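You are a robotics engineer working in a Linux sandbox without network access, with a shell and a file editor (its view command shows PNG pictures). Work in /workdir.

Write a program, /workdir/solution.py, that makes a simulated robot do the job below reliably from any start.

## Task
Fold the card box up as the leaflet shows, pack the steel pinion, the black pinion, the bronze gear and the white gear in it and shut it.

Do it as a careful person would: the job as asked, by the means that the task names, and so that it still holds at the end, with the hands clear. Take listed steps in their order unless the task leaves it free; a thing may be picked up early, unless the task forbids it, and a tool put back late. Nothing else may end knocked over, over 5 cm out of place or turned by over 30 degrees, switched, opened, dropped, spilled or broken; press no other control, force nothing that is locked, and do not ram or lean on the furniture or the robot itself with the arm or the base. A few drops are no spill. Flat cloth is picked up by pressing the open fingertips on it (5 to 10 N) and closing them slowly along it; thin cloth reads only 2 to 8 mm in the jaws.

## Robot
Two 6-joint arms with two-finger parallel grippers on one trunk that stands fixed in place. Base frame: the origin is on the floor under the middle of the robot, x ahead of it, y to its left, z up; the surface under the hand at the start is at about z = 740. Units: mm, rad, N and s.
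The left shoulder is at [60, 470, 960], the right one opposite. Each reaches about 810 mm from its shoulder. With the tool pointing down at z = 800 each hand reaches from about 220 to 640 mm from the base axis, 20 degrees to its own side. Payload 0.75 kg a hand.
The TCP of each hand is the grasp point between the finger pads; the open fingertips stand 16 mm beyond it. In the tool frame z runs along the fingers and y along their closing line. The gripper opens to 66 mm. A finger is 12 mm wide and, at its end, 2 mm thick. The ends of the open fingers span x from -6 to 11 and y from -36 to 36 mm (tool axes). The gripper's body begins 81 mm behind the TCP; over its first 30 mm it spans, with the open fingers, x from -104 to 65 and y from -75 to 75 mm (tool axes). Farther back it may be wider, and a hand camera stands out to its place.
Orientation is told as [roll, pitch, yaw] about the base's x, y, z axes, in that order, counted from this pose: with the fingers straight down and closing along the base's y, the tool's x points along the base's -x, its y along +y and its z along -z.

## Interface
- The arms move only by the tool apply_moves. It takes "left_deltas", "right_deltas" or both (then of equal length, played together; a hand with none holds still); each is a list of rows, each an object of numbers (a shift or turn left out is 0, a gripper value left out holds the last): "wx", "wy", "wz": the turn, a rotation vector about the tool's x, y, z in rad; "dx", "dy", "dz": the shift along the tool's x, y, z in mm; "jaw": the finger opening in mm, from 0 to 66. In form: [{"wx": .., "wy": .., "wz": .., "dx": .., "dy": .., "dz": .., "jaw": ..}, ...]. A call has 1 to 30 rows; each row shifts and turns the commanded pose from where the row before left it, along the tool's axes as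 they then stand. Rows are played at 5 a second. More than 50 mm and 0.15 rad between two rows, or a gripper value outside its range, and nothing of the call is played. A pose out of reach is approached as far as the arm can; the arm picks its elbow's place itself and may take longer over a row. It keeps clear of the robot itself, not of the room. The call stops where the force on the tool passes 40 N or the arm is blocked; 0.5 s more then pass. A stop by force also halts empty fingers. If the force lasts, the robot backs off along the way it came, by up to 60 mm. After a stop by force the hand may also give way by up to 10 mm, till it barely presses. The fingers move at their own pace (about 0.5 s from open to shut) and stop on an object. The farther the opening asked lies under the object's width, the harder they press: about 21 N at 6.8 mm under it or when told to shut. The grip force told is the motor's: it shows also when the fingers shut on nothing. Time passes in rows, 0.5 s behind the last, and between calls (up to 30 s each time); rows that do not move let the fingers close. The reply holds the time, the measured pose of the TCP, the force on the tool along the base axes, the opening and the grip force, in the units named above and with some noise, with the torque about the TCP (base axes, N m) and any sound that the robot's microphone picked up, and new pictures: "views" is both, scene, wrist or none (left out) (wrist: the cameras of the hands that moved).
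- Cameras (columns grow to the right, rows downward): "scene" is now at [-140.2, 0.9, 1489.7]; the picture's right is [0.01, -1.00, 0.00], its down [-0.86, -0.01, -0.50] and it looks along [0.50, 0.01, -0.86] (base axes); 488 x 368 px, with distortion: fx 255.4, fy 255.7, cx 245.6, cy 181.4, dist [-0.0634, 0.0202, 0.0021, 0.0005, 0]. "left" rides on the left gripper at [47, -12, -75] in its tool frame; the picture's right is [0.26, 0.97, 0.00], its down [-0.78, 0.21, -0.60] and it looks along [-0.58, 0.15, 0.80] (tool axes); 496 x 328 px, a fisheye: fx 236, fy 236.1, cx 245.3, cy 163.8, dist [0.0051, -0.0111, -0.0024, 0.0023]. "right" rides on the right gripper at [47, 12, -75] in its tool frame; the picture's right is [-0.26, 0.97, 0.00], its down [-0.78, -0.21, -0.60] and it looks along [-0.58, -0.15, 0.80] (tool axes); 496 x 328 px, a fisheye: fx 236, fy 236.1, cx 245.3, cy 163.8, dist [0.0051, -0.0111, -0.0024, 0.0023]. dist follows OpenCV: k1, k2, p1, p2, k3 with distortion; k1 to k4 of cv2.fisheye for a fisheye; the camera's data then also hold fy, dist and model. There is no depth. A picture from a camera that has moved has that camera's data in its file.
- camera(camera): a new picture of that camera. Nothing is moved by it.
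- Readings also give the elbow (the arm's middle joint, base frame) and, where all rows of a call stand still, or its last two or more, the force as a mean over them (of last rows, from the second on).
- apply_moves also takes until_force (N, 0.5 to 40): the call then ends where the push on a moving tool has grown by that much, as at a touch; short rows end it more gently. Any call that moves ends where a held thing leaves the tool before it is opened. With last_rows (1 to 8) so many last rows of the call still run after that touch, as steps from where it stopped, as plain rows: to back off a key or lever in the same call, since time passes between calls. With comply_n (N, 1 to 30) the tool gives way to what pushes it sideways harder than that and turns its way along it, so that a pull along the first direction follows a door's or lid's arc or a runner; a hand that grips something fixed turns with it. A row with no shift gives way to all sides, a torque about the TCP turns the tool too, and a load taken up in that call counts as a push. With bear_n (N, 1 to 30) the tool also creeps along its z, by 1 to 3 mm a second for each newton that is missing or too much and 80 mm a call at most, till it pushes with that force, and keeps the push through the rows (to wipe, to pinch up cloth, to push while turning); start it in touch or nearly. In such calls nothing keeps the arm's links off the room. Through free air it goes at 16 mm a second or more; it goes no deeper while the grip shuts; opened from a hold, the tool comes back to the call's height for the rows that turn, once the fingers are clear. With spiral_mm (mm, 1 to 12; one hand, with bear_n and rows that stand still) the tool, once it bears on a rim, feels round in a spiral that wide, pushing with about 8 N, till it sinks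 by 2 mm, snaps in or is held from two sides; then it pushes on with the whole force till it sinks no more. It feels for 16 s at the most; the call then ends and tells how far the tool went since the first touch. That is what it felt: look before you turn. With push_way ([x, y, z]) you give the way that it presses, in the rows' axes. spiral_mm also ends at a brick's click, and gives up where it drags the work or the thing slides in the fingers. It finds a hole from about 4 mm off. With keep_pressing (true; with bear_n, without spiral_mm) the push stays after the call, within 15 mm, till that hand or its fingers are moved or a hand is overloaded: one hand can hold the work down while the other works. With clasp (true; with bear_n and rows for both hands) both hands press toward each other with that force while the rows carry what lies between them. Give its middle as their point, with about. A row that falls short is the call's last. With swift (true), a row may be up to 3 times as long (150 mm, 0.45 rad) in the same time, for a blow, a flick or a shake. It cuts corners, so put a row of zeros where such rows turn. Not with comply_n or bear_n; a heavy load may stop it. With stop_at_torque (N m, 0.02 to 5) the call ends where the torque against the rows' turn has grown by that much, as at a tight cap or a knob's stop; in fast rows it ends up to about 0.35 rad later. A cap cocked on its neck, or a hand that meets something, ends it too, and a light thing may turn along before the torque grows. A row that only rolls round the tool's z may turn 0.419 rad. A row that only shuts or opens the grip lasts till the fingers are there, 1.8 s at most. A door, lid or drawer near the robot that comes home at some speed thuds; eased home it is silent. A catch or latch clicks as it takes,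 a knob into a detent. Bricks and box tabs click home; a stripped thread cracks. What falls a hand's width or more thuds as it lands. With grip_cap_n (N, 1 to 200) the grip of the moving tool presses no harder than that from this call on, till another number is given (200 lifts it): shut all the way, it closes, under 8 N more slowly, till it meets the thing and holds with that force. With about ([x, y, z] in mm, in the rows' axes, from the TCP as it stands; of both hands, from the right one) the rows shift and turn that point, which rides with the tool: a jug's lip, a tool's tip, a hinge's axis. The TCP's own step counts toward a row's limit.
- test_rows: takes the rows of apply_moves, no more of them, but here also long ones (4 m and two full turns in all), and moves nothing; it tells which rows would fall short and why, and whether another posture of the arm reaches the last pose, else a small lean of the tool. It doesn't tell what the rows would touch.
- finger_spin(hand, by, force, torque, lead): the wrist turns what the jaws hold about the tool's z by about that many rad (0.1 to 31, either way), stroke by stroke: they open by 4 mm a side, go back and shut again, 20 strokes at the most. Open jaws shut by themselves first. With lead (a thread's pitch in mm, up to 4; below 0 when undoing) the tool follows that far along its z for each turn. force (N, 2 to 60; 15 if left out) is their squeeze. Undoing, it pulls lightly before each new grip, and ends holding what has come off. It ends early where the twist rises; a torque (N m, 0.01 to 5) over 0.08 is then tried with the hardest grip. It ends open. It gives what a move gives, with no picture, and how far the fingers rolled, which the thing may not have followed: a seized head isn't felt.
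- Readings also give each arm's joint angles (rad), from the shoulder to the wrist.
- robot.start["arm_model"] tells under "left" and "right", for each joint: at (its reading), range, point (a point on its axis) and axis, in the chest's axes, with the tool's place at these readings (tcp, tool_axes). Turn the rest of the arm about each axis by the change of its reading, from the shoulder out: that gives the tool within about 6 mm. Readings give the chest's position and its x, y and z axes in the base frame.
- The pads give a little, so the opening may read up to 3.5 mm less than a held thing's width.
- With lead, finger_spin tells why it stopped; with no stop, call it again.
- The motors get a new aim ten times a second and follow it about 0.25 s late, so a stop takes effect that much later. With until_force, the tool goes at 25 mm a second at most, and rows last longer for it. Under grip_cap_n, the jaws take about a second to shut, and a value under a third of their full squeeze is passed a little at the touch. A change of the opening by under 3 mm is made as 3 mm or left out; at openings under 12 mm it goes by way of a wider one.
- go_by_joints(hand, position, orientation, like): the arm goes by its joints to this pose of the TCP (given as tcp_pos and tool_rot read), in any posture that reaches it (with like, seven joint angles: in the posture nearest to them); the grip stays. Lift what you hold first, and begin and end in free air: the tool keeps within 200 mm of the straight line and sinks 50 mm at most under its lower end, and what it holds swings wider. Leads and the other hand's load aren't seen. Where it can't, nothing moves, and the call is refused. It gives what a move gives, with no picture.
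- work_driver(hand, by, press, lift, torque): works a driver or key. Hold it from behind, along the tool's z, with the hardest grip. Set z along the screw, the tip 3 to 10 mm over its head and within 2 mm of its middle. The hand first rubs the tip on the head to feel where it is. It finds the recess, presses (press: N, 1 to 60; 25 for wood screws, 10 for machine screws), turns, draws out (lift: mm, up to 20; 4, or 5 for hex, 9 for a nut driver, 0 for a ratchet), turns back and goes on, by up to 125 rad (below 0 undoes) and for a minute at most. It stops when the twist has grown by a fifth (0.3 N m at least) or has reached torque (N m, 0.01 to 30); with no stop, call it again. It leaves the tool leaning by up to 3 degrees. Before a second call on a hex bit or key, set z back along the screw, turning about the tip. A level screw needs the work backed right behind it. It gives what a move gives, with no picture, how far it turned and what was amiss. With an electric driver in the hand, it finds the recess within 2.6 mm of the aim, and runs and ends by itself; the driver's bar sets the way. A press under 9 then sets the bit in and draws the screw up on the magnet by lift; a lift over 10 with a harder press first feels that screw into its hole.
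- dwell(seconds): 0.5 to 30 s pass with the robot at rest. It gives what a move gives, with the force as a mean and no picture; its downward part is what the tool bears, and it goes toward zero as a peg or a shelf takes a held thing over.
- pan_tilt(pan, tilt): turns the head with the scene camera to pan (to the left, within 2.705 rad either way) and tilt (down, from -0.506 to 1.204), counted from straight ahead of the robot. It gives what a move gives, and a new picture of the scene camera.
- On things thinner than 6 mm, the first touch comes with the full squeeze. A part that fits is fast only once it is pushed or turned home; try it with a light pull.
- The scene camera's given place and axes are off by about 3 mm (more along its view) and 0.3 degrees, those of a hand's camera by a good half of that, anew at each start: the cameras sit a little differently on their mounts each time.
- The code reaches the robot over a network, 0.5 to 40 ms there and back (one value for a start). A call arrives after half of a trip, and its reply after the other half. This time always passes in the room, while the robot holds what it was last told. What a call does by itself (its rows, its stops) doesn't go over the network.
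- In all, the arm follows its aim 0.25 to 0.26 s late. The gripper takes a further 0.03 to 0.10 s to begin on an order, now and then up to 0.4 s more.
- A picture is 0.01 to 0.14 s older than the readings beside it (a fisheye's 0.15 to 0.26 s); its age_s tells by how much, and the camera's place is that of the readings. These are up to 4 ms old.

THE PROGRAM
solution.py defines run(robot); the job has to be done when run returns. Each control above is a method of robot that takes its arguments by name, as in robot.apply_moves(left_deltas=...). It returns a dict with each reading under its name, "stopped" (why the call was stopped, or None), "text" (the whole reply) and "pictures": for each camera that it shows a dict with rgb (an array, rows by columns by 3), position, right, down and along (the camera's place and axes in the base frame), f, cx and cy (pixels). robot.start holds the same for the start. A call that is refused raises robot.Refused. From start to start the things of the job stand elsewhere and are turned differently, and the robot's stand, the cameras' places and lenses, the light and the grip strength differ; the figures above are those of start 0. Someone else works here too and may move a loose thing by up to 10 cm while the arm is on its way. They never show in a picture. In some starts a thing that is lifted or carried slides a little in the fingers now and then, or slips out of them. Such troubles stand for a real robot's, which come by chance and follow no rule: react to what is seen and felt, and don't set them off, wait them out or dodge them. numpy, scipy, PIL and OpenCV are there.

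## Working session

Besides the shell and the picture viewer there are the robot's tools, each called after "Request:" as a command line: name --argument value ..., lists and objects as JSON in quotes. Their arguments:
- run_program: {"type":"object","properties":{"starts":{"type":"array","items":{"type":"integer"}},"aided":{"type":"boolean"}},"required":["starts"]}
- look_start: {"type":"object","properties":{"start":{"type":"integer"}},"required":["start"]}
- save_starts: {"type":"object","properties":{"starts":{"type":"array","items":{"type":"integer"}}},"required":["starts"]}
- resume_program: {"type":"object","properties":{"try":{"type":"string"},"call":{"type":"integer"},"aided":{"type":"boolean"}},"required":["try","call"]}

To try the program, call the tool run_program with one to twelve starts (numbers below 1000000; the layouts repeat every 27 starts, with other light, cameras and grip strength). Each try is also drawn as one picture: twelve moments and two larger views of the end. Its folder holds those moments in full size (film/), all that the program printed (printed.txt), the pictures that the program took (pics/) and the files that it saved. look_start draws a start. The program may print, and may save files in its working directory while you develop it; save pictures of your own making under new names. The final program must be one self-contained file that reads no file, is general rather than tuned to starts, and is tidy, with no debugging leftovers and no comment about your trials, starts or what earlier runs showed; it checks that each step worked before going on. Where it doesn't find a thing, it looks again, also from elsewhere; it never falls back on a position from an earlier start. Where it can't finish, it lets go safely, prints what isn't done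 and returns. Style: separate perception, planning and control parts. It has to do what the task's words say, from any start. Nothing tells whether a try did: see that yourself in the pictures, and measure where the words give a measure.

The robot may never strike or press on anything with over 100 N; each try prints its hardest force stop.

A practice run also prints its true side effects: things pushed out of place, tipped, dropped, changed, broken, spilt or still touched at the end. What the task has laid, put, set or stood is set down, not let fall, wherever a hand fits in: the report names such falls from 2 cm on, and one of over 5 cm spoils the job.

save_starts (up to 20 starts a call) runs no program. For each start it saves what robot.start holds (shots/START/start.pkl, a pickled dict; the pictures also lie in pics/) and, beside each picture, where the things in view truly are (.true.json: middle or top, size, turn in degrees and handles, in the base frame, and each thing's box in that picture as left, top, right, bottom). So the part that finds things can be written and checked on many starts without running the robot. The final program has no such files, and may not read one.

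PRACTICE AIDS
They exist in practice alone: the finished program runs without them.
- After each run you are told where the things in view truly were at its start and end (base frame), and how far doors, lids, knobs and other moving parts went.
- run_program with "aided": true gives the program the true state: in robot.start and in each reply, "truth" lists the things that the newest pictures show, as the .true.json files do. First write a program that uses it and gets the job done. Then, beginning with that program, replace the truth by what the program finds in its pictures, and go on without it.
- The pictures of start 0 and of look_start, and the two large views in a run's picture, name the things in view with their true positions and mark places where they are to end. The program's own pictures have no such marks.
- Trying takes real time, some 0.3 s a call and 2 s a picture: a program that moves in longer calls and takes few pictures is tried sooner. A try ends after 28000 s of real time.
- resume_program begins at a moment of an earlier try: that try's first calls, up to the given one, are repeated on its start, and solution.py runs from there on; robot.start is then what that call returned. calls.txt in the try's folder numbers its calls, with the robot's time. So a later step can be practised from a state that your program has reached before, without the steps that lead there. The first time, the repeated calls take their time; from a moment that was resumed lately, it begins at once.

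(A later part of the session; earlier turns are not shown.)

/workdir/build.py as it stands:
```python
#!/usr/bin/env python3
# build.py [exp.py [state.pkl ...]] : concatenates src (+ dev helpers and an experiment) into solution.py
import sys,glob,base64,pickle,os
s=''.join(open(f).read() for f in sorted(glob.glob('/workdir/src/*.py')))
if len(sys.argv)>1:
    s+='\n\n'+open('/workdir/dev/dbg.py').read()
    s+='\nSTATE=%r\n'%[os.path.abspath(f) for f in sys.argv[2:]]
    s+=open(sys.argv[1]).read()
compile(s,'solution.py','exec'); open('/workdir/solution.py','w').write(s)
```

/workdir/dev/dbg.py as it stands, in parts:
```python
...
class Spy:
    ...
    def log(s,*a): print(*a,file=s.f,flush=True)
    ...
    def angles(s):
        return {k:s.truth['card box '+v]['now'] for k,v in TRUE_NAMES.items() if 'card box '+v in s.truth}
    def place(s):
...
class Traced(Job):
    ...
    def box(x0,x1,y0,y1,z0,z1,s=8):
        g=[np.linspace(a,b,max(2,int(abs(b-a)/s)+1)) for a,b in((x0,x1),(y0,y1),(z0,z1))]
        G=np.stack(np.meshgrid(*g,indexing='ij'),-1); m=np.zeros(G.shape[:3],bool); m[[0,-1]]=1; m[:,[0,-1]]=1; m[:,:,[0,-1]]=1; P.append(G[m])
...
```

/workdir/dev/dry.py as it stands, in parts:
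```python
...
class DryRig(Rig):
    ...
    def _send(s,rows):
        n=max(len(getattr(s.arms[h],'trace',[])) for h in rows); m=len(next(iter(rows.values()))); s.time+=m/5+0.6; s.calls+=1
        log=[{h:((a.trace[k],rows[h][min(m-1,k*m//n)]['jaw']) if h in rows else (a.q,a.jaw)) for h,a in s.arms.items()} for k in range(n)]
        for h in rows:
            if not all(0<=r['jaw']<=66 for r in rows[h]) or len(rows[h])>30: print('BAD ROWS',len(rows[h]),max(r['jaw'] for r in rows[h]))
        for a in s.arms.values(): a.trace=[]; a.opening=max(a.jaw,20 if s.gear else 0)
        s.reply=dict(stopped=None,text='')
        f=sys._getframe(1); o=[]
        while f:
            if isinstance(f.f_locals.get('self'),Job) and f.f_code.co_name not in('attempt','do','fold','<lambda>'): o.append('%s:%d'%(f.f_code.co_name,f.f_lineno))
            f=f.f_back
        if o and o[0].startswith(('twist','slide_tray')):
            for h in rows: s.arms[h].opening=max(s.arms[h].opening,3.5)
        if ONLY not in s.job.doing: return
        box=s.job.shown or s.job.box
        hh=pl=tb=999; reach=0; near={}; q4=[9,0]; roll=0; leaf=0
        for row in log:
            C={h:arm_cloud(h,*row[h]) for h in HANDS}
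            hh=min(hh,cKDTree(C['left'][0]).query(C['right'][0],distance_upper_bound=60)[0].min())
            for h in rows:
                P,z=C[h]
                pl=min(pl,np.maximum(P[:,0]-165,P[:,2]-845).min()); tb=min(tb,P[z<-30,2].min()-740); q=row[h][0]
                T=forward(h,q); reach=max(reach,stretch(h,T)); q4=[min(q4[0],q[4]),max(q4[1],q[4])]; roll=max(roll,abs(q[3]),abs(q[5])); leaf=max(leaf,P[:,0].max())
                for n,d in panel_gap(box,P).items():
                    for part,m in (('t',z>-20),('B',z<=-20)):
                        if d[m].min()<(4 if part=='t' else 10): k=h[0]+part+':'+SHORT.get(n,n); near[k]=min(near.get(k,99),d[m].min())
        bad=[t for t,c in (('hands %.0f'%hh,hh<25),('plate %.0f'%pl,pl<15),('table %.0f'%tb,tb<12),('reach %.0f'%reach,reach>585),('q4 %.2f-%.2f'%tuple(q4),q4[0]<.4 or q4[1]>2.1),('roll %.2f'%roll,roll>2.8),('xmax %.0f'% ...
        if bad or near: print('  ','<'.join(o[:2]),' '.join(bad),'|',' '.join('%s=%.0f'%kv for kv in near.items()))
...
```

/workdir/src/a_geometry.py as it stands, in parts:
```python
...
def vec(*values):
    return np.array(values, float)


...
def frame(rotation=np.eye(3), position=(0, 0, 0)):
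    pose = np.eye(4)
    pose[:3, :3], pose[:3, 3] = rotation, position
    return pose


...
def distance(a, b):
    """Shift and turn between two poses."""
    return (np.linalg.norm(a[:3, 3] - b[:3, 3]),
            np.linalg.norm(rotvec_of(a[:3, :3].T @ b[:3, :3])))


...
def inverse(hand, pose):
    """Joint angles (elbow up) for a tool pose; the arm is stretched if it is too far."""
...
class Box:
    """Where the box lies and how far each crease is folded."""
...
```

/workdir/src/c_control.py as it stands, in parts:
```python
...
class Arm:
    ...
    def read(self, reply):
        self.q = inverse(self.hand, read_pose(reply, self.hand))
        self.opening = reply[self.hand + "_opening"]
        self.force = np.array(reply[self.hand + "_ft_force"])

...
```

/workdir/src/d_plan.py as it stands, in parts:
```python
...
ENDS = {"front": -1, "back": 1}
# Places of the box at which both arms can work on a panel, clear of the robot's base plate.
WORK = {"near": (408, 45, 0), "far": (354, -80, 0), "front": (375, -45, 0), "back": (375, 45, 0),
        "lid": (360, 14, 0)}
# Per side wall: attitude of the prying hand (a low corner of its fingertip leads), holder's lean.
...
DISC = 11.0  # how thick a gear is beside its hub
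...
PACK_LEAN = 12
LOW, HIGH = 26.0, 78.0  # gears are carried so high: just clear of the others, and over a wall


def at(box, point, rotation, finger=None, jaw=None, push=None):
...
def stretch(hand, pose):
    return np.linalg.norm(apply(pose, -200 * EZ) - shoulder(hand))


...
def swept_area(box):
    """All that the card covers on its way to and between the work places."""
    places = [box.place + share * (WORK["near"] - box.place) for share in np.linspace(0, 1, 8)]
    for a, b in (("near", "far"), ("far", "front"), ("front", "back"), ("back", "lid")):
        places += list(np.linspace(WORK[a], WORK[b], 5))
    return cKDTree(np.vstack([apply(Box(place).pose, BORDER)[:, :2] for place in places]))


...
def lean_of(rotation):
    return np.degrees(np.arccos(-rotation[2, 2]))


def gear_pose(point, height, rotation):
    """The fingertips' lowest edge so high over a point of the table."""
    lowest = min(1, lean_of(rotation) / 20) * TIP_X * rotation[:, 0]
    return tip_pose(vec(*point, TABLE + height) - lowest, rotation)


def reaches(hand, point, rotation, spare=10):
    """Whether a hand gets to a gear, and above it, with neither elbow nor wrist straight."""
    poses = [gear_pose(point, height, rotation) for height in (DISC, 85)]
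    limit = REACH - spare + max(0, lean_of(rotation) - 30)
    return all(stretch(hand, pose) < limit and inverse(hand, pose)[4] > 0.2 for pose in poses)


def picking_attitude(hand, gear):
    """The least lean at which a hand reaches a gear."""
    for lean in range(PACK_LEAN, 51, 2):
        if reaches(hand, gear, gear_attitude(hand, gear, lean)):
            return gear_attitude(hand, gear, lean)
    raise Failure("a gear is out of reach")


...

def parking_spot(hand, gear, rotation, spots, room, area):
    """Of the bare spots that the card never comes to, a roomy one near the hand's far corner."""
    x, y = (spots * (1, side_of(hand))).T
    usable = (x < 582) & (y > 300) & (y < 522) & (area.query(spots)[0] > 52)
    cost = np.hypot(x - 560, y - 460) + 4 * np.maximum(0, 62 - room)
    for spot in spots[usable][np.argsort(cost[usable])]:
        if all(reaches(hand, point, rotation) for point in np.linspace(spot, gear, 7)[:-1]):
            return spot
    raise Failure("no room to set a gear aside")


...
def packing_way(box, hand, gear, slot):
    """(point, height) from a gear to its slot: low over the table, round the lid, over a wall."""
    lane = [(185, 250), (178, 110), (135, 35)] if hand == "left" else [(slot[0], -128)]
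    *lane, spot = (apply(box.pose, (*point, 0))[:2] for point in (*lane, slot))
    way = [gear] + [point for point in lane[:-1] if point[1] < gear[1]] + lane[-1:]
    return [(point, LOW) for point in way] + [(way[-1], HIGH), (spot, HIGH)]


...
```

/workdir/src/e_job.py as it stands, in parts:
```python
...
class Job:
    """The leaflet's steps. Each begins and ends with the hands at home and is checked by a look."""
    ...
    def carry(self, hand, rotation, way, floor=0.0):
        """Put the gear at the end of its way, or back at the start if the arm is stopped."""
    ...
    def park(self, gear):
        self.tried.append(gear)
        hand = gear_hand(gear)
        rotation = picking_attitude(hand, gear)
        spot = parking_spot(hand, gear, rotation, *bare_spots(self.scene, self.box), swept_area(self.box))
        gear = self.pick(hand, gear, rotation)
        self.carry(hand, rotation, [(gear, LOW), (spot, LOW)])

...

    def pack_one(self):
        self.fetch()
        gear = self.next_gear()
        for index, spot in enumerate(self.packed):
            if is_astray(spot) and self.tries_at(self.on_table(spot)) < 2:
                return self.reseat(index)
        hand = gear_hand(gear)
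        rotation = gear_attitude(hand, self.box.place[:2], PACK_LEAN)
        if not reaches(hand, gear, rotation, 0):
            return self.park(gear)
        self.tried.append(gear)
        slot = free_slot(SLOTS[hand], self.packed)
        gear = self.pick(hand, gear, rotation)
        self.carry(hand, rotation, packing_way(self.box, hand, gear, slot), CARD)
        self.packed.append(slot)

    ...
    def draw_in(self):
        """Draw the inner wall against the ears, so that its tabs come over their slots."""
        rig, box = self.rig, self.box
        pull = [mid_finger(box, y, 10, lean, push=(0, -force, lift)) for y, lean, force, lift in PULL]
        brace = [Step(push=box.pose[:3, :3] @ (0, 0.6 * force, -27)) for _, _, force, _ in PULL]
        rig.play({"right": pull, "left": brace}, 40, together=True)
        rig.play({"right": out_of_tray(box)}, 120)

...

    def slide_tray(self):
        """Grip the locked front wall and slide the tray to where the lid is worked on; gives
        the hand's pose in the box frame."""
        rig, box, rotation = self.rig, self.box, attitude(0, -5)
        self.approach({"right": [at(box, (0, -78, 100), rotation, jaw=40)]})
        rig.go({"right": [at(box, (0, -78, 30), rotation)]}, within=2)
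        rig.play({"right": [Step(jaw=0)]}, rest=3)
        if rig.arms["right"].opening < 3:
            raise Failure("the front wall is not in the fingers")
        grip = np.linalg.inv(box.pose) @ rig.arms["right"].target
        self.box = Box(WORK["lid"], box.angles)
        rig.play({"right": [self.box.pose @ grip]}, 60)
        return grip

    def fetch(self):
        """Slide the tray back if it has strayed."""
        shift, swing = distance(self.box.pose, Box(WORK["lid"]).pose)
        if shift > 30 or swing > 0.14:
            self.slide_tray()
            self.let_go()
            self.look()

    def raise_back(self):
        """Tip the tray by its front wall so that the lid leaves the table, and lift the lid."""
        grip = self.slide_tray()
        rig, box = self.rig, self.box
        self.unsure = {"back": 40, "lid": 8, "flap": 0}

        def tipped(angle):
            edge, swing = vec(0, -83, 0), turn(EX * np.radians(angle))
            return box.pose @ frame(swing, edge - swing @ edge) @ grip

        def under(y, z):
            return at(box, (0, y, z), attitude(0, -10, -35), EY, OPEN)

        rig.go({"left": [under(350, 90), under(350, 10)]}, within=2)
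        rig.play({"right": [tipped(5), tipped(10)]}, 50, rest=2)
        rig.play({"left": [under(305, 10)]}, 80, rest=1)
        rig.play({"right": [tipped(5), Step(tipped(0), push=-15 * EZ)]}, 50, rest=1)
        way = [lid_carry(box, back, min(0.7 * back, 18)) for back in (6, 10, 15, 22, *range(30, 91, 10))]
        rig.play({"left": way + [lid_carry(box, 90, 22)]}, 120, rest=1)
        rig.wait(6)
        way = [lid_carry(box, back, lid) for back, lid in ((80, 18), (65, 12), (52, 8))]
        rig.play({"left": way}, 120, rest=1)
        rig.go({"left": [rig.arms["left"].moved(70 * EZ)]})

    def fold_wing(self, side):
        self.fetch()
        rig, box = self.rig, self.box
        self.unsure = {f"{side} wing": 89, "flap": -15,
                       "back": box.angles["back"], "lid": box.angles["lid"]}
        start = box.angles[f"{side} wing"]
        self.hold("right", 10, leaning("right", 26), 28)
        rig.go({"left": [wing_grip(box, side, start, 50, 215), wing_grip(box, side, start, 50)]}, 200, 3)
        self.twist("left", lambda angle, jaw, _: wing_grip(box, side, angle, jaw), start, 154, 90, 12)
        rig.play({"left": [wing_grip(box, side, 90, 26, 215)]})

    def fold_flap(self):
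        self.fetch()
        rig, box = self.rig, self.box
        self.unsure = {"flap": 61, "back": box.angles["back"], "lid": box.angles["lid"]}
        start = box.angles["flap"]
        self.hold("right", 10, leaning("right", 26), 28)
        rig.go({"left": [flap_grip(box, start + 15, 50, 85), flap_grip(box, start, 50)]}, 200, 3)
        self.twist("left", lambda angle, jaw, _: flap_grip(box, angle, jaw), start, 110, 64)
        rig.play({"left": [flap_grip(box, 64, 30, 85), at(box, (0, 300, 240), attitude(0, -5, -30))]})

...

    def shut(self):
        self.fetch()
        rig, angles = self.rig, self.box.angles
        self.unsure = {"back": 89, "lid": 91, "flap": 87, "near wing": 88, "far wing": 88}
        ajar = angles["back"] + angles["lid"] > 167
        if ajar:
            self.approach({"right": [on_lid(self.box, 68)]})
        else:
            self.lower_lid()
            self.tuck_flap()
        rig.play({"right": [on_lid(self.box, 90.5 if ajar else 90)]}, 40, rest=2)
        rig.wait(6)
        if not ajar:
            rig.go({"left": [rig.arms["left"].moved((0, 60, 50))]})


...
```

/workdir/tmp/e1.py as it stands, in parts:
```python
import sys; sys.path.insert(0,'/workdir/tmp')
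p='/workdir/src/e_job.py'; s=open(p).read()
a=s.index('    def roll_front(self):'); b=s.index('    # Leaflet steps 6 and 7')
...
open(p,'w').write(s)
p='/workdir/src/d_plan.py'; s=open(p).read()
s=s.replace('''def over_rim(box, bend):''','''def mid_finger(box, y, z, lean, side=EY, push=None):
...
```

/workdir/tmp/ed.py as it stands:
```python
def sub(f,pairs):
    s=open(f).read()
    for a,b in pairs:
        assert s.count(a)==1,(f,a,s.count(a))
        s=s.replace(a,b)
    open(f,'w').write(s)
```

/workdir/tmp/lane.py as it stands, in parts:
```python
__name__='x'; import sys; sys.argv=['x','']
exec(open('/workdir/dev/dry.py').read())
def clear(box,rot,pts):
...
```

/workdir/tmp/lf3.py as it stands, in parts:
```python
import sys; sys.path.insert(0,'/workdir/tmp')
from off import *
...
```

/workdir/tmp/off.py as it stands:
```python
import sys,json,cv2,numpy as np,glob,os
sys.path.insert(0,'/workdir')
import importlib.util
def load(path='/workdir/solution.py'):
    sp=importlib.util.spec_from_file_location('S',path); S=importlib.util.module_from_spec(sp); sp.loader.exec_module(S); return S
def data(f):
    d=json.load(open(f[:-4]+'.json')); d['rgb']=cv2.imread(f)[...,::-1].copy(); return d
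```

```bash
cd /workdir; cat > tmp/e2.py <<'E'
import sys; sys.path.insert(0,'/workdir/tmp')
from ed import sub
sub('/workdir/src/d_plan.py',[
('''# Places of the box at which both arms can work on a panel, clear of the robot's base plate.
''','''# Places of the box at which both arms can work on it, clear of the robot's base plate and the leaflet.
'''),
('''        "lid": (360, 14, 0)}''','''        "lid": (360, 14, 0), "packing": (330, 14, 0)}'''),
('''LOW, HIGH = 26.0, 78.0  # gears are carried so high: just clear of the others, and over a wall
''','''LOW, HIGH = 26.0, 78.0  # gears are carried so high: just clear of the others, and over a wall
AISLE = (520.0, 410.0)  # in front of the leaflet gears are carried within this x, up to this y
'''),
('''def parking_spot(hand, gear, rotation, spots, room, area):''','''def parking_way(gear, spot):
    """From a gear to a spot at the side, drawn back while it passes the leaflet."""
    low, high = np.abs((gear[1], spot[1]))
    if low > min(high, AISLE[1]):
        return [gear, spot]
    return [gear, vec(min(gear[0], AISLE[0]), gear[1]),
            vec(min(spot[0], AISLE[0]), np.clip(spot[1], -AISLE[1], AISLE[1])), spot]


def parking_spot(hand, gear, rotation, spots, room, area):'''),
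('''        if all(reaches(hand, point, rotation) for point in np.linspace(spot, gear, 7)[:-1]):
''','''        way = np.array(parking_way(gear, spot))
        if all(reaches(hand, point, rotation, 0) for point in np.vstack(np.linspace(way[:-1], way[1:], 4))):
'''),
('''    lane = [(185, 250), (178, 110), (135, 35)] if hand''','''    lane = [(187, 390), (187, 250), (182, 110), (135, 35)] if hand'''),
])
sub('/workdir/src/e_job.py',[
('''        self.carry(hand, rotation, [(gear, LOW), (spot, LOW)])''','''        self.carry(hand, rotation, [(point, LOW) for point in parking_way(gear, spot)])'''),
('''    def pack_one(self):
        self.fetch()''','''    def pack_one(self):
        self.fetch("packing", 14)'''),
('''    def slide_tray(self):
        """Grip the locked front wall and slide the tray to where the lid is worked on; gives
        the hand's pose in the box frame."""''','''    def slide_tray(self, name):
        """Grip the locked front wall and slide the tray to a work place; gives the hand's pose
        in the box frame."""'''),
('''Box(WORK["lid"], box.angles)''','''Box(WORK[name], box.angles)'''),
('''    def fetch(self):
        """Slide the tray back if it has strayed."""
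        shift, swing = distance(self.box.pose, Box(WORK["lid"]).pose)
        if shift > 30 or swing > 0.14:
            self.slide_tray()
''','''    def fetch(self, name, slack=30):
        """Slide the open tray to a work place, unless it is within so many mm of it."""
        shift, swing = distance(self.box.pose, Box(WORK[name]).pose)
        if max(shift, 215 * swing) > slack and self.box.angles["back"] + self.box.angles["lid"] < 110:
            self.slide_tray(name)
'''),
('''        grip = self.slide_tray()''','''        grip = self.slide_tray("lid")'''),
('''    def fold_wing(self, side):
        self.fetch()''','''    def fold_wing(self, side):
        self.fetch("lid")'''),
('''    def fold_flap(self):
        self.fetch()''','''    def fold_flap(self):
        self.fetch("lid")'''),
('''    def shut(self):
        self.fetch()''','''    def shut(self):
        self.fetch("packing")'''),
])
sub('/workdir/dev/dry.py',[
("leaf=max(leaf,P[:,0].max())","leaf=max(leaf,(P[:,0]-0.66*(P[:,2]-740))[(P[:,1]>-275)&(P[:,1]<390)].max(initial=0))"),
("('xmax %.0f'%leaf,leaf>620)","('leaflet %.0f'%leaf,leaf>515)"),
])
E
python3 tmp/e2.py; python3 dev/dry.py 2>&1 | cut -c1-150 | awk '/leaflet|FAIL|BAD|Error|Trace/ || !/^  / {print; next} {if (p) print} ' | head -60; python3 dev/dry.py shut | tail -22 | cut -c1-150;  python3 dev/dry.py pack | tail -42 | cut -c1-150
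```

```text
folding the near side up t 69 calls 23
folding the far side up t 164 calls 61
folding the front ears in t 259 calls 99
folding the back ears in t 363 calls 142
raising the front wall t 468 calls 185
locking the front wall t 532 calls 219
raising the back wall t 588 calls 238
folding the near wing t 631 calls 253
folding the far wing t 690 calls 273
folding the flap t 741 calls 291
packing t 785 calls 309
   pick:1358<pack_one:1471 leaflet 519 | 
   pick:1359<pack_one:1471 leaflet 521 | 
   pick:1360<pack_one:1471 leaflet 525 | 
   put:1374<carry:1386 leaflet 517 | 
packing t 823 calls 327
packing t 848 calls 339
   pick:1351<pack_one:1471 leaflet 522 | 
   pick:1357<pack_one:1471 leaflet 558 | 
   pick:1358<pack_one:1471 leaflet 548 | 
   pick:1359<pack_one:1471 leaflet 550 | 
   pick:1360<pack_one:1471 leaflet 543 | 
   put:1374<carry:1386 leaflet 526 | 
packing t 873 calls 351
   pick:1357<pack_one:1471 leaflet 522 | 
   pick:1358<pack_one:1471 leaflet 522 | 
   pick:1359<pack_one:1471 leaflet 524 | 
   pick:1360<pack_one:1471 leaflet 524 | 
shutting the lid t 898 calls 363
t 956 calls 384
raising the front wall t 468 calls 185
locking the front wall t 532 calls 219
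raising the back wall t 588 calls 238
folding the near wing t 631 calls 253
folding the far wing t 690 calls 273
folding the flap t 741 calls 291
packing t 785 calls 309
packing t 823 calls 327
packing t 848 calls 339
packing t 873 calls 351
shutting the lid t 898 calls 363
   lower_lid:1770<shut:1797  | rt:Fr=0 rt:Rim=4
   lower_lid:1771<shut:1797  | lt:Lid=0 lt:Fl=0 lB:Fl=0 lB:Lid=0 lB:fW=0
   lower_lid:1773<shut:1797  | lt:Lid=0 lB:Lid=0 lB:Fl=0 lB:fW=0 rt:Fr=0 rt:Rim=4 lB:Bk=9
   lower_lid:1773<shut:1797  | lB:Bk=10 lB:Lid=0 lB:Fl=0 lB:fW=0 rt:Fr=0 rt:Rim=4
   lower_lid:1773<shut:1797  | lB:Lid=0 lB:Fl=0 lB:fW=0 rt:Fr=0 rt:Rim=4
   lower_lid:1773<shut:1797  | lB:Lid=0 lB:Fl=0 lB:fW=0 rt:Fr=0 rt:Rim=4
   lower_lid:1776<shut:1797  | lB:Lid=1 lB:Fl=0 lB:fW=0 rt:Fr=0 rt:Rim=4
   tuck_flap:1787<shut:1798  | rt:Rim=0 rt:In=1 rt:Fr=1
   shut:1802<close:1172  | lB:Lid=0 lB:Fl=0 lB:fW=1 lt:Lid=1
   let_go:1304<close:1172  | rt:Lid=0
t 956 calls 384
folding the near side up t 69 calls 23
folding the far side up t 164 calls 61
folding the front ears in t 259 calls 99
folding the back ears in t 363 calls 142
raising the front wall t 468 calls 185
locking the front wall t 532 calls 219
raising the back wall t 588 calls 238
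folding the near wing t 631 calls 253
folding the far wing t 690 calls 273
folding the flap t 741 calls 291
packing t 785 calls 309
   slide_tray:1685<fetch:1697  | rt:Fr=0 rt:Rim=0 rt:In=0
   slide_tray:1690<fetch:1697  | rt:Fr=0 rt:Rim=0 rt:In=0 rt:fF=0
   pick:1358<pack_one:1471 leaflet 519 | 
   pick:1359<pack_one:1471 leaflet 521 | 
   pick:1360<pack_one:1471 leaflet 525 | 
   put:1374<carry:1386 leaflet 517 | 
   put:1380<carry:1386  | lB:fB=8
packing t 823 calls 327
packing t 848 calls 339
   pick:1351<pack_one:1471 leaflet 522 | 
   pick:1357<pack_one:1471 leaflet 558 | 
   pick:1358<pack_one:1471 leaflet 548 | 
   pick:1359<pack_one:1471 leaflet 550 | 
   pick:1360<pack_one:1471 leaflet 543 | 
   put:1374<carry:1386 leaflet 526 | 
   put:1380<carry:1386  | lB:nS=5
packing t 873 calls 351
   pick:1357<pack_one:1471 leaflet 522 | 
   pick:1358<pack_one:1471 leaflet 522 | 
   pick:1359<pack_one:1471 leaflet 524 | 
   pick:1360<pack_one:1471 leaflet 524 | 
   put:1380<carry:1386  | rB:nS=5
shutting the lid t 898 calls 363
t 956 calls 384
```

```bash
cd /workdir; sed -i 's/if all(reaches(hand, point, rotation, 0) for point in np.vstack(np.linspace(way\[:-1\], way\[1:\], 4))):/if all(reaches(hand, point, rotation) for point in np.vstack(np.linspace(way[:-1], way[1:], 4))):/' src/d_plan.py; ./build.py; cat > tmp/pk.py <<'E'
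import sys; sys.path.insert(0,'/workdir/tmp')
from off import *
for path in ('/workdir/bak/solution_077.py','/workdir/solution.py'):
    S=load(path); area=S.swept_area(S.Box((350,0,0)))
    spots=np.array([(x,y) for x in range(440,581,20) for y in range(310,521,30)],float); room=np.full(len(spots),70.)
    print(path)
    for x in range(420,661,30):
        o=''
        for y in range(1,460,45):
            g=np.array((x,y),float)
            try:
                r=S.picking_attitude('left',g)
                try: s=S.parking_spot('left',g,r,spots,room,area); o+=' %2.0f:%3.0f,%3.0f'%(S.lean_of(r),*s)
                except S.Failure: o+=' %2.0f:  none '%S.lean_of(r)
            except S.Failure: o+='     far   '
        print(x,o)
E
python3 tmp/pk.py
```

```text
/workdir/bak/solution_077.py
420  12:560,460 12:560,460 12:560,460 12:560,460 12:560,460 12:560,460 12:560,460 12:560,460 12:560,460 12:560,460 12:560,460
450  16:560,460 12:560,460 12:560,460 12:560,460 12:560,460 12:560,460 12:560,460 12:560,460 12:560,460 12:560,460 12:560,460
480  20:560,460 12:560,460 12:560,460 12:560,460 12:560,460 12:560,460 12:560,460 12:560,460 12:560,460 12:560,460 12:560,460
510  26:560,460 18:560,460 12:560,460 12:560,460 12:560,460 12:560,460 12:560,460 12:560,460 12:560,460 12:560,460 12:560,460
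540  32:560,460 24:560,460 16:560,460 12:560,460 12:560,460 12:560,460 12:560,460 12:560,460 12:560,460 12:560,460 12:560,460
570  36:560,460 30:560,460 22:560,460 14:560,460 12:560,460 12:560,460 12:560,460 12:560,460 12:560,460 12:560,460 12:560,460
600  42:580,520 36:560,460 28:560,460 22:560,460 16:560,460 12:560,460 12:560,460 12:560,460 12:560,460 12:560,460 12:560,460
630  48:  none  40:560,460 34:560,460 30:560,460 24:560,460 18:560,460 14:560,460 12:560,460 12:560,460 12:560,460 12:560,460
660      far    48:  none  40:560,460 36:560,460 30:560,460 26:560,460 22:560,460 18:560,460 16:560,460 14:560,460 12:560,460
/workdir/solution.py
420  12:560,460 12:560,460 12:560,460 12:560,460 12:560,460 12:560,460 12:560,460 12:560,460 12:560,460 12:560,460 12:560,460
450  16:560,460 12:560,460 12:560,460 12:560,460 12:560,460 12:560,460 12:560,460 12:560,460 12:560,460 12:560,460 12:560,460
480  20:560,460 12:560,460 12:560,460 12:560,460 12:560,460 12:560,460 12:560,460 12:560,460 12:560,460 12:560,460 12:560,460
510  26:560,460 18:560,460 12:560,460 12:560,460 12:560,460 12:560,460 12:560,460 12:560,460 12:560,460 12:560,460 12:560,460
540  32:560,460 24:560,460 16:560,460 12:560,460 12:560,460 12:560,460 12:560,460 12:560,460 12:560,460 12:560,460 12:560,460
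570  36:  none  30:560,460 22:560,460 14:560,460 12:560,460 12:560,460 12:560,460 12:560,460 12:560,460 12:560,460 12:560,460
600  42:  none  36:  none  28:560,460 22:560,460 16:560,460 12:560,460 12:560,460 12:560,460 12:560,460 12:560,460 12:560,460
630  48:  none  40:  none  34:  none  30:  none  24:560,460 18:560,460 14:560,460 12:560,460 12:560,460 12:560,460 12:560,460
660      far    48:  none  40:  none  36:  none  30:  none  26:560,460 22:560,460 18:560,460 16:560,460 14:560,460 12:560,460
```

```bash
cd /workdir; cat > tmp/e3.py <<'E'
import sys; sys.path.insert(0,'/workdir/tmp')
from ed import sub
s=open('/workdir/src/d_plan.py').read()
a=s.index('def parking_way'); b=s.index('def parking_spot')
s=s[:a]+'''def parking_way(gear, spot):
    """From a gear to a spot at the side, bent back into the aisle, as the leaflet may stand askew."""
    way = np.linspace(gear, spot, 7)
    farthest = np.maximum(AISLE, gear[0] - np.abs(way[:, 1] - gear[1]) / 4)
    way[:-1, 0] = np.minimum(way[:, 0], farthest)[:-1]
    return way


'''+s[b:]
open('/workdir/src/d_plan.py','w').write(s)
sub('/workdir/src/d_plan.py',[
('''AISLE = (520.0, 410.0)  # in front of the leaflet gears are carried within this x, up to this y''','''AISLE = 520.0  # a gear that is carried within this x passes the leaflet'''),
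('''        way = np.array(parking_way(gear, spot))
        if all(reaches(hand, point, rotation) for point in np.vstack(np.linspace(way[:-1], way[1:], 4))):''','''        if all(reaches(hand, point, rotation) for point in parking_way(gear, spot)[1:]):'''),
])
E
python3 tmp/e3.py; ./build.py; python3 tmp/pk.py | tail -5; python3 - <<'E'
import sys; sys.path.insert(0,'/workdir/tmp')
from off import *
S=load(); g=np.array((600.,46)); r=S.picking_attitude('left',g)
for p in S.parking_way(g,np.array((560.,460))):
    print(p.round(),[(round(S.stretch('left',T)),S.inverse('left',T)[3:].round(2)) for T in (S.gear_pose(p,h,r) for h in (11,37,85))])
E
```

```text
540  32:560,460 24:560,460 16:560,460 12:560,460 12:560,460 12:560,460 12:560,460 12:560,460 12:560,460 12:560,460 12:560,460
570  36:  none  30:560,460 22:560,460 14:560,460 12:560,460 12:560,460 12:560,460 12:560,460 12:560,460 12:560,460 12:560,460
600  42:  none  36:560,460 28:560,460 22:560,460 16:560,460 12:560,460 12:560,460 12:560,460 12:560,460 12:560,460 12:560,460
630  48:  none  40:  none  34:560,460 30:560,460 24:560,460 18:560,460 14:560,460 12:560,460 12:560,460 12:560,460 12:560,460
660      far    48:  none  40:560,460 36:560,460 30:560,460 26:560,460 22:560,460 18:560,460 16:560,460 14:560,460 12:560,460
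[600.  46.] [(568, array([-0.  ,  0.53,  0.  ])), (567, array([-0.  ,  0.57,  0.  ])), (569, array([-0.  ,  0.67,  0.  ]))]
[583. 115.] [(513, array([ 0.16,  0.33, -0.22])), (513, array([ 0.14,  0.37, -0.2 ])), (515, array([ 0.11,  0.47, -0.17]))]
[566. 184.] [(464, array([ 0.55,  0.21, -0.7 ])), (463, array([ 0.45,  0.26, -0.59])), (465, array([ 0.32,  0.36, -0.45]))]
[548. 253.] [(420, array([ 1.15,  0.2 , -1.4 ])), (419, array([ 0.92,  0.23, -1.16])), (422, array([ 0.62,  0.32, -0.86]))]
[531. 322.] [(385, array([ 1.47,  0.27, -1.86])), (384, array([ 1.25,  0.29, -1.63])), (387, array([ 0.9 ,  0.35, -1.26]))]
[520. 391.] [(367, array([ 1.48,  0.37, -2.03])), (366, array([ 1.31,  0.38, -1.84])), (369, array([ 1.01,  0.43, -1.52]))]
[560. 460.] [(412, array([ 1.16,  0.49, -1.83])), (411, array([ 1.06,  0.51, -1.72])), (413, array([ 0.9 ,  0.58, -1.52]))]
```

```bash
cd /workdir; cat > tmp/e4.py <<'E'
import sys; sys.path.insert(0,'/workdir/tmp')
from ed import sub
sub('/workdir/src/d_plan.py',[
('''gear[1]) / 4)''','''gear[1]) / 6)'''),
('''def reaches(hand, point, rotation, spare=10):
    """Whether a hand gets to a gear, and above it, with neither elbow nor wrist straight."""
    poses = [gear_pose(point, height, rotation) for height in (DISC, 85)]''','''def reaches(hand, point, rotation, spare=10, heights=(DISC, 85)):
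    """Whether a hand gets to a gear, and above it, with neither elbow nor wrist straight."""
    poses = [gear_pose(point, height, rotation) for height in heights]'''),
('''inverse(hand, pose)[4] > 0.2 for''','''inverse(hand, pose)[4] > 0.16 for'''),
('''        if all(reaches(hand, point, rotation) for point in parking_way(gear, spot)[1:]):''','''        passable = (reaches(hand, point, rotation, 0, [DISC + LOW]) for point in parking_way(gear, spot))
        if reaches(hand, spot, rotation) and all(passable):'''),
])
E
python3 tmp/e4.py; ./build.py; python3 tmp/pk.py | tail -5; awk 'length>110' solution.py
```

```text
540  32:560,460 24:560,460 16:560,460 12:560,460 12:560,460 12:560,460 12:560,460 12:560,460 12:560,460 12:560,460 12:560,460
570  36:560,460 30:560,460 22:560,460 14:560,460 12:560,460 12:560,460 12:560,460 12:560,460 12:560,460 12:560,460 12:560,460
600  42:560,460 36:560,460 28:560,460 22:560,460 16:560,460 12:560,460 12:560,460 12:560,460 12:560,460 12:560,460 12:560,460
630  48:560,490 40:560,460 34:560,460 30:560,460 24:560,460 18:560,460 14:560,460 12:560,460 12:560,460 12:560,460 12:560,460
660      far    48:580,490 40:560,460 36:560,460 30:560,460 26:560,460 22:560,460 18:560,460 16:560,460 14:560,460 12:560,460
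```

```bash
cd /workdir; cat > dev/inject4.py <<'E'
# a weak first pull on the inner wall
MOST=5
FULL=PULL; FIRST=[True]
def draw_in_(job):
    global PULL
    if FIRST[0]:
        FIRST[0]=False; k=(0.45,0.55,0.65,0.75)[int(abs(job.box.place[0])*1000)%4]; job.spy.log('INJECT weak pull',k); print('weak',k)
        PULL=[(y,l,f*k,u) for y,l,f,u in FULL]
    try: Job.draw_in(job)
    finally: PULL=FULL
Traced.draw_in=draw_in_
E
./build.py dev/inject4.py; python3 - <<'E'
import sys; sys.path.insert(0,'/workdir/tmp')
from off import *
S=load(); print(S.Traced.draw_in, S.MOST)
E
python3 dev/dry.py lock | grep -A12 "^locking" | cut -c1-140
```

```text
<function draw_in_ at 0x7f7068748220> 5
locking the front wall t 532 calls 219
   hold:1291<lock_front:1659  | lB:fB=7 lB:nB=7
   hold:1292<lock_front:1659  | lt:floor=2 lB:fB=0 lB:nB=0
   hold:1293<lock_front:1659  | lt:floor=2 lB:fB=0 lB:nB=0
   roll_front:1636<lock_front:1662  | rt:In=2 rB:In=0
   roll_front:1645<lock_front:1662  | rt:In=0 rB:In=0 lt:floor=2 lB:fB=0 lB:nB=0 rt:Rim=0 rt:Fr=0 rB:Rim=0 rB:Fr=3
   draw_in:1652<lock_front:1665 hands 22 | rt:Fr=0 rB:Fr=3 rt:Rim=0 rB:Rim=0 rB:In=0 lt:floor=2 lB:fB=0 lB:nB=0 rt:In=2
   draw_in:1653<lock_front:1665 hands 24 | rB:Rim=0 rt:In=1 rB:In=0 rt:Rim=0 rt:Fr=0 rB:Fr=2
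   let_go:1303  | rt:Rim=3
   let_go:1303  | lt:floor=2 lB:fB=0 lB:nB=0
raising the back wall t 588 calls 238
folding the near wing t 631 calls 253
folding the far wing t 690 calls 273
```

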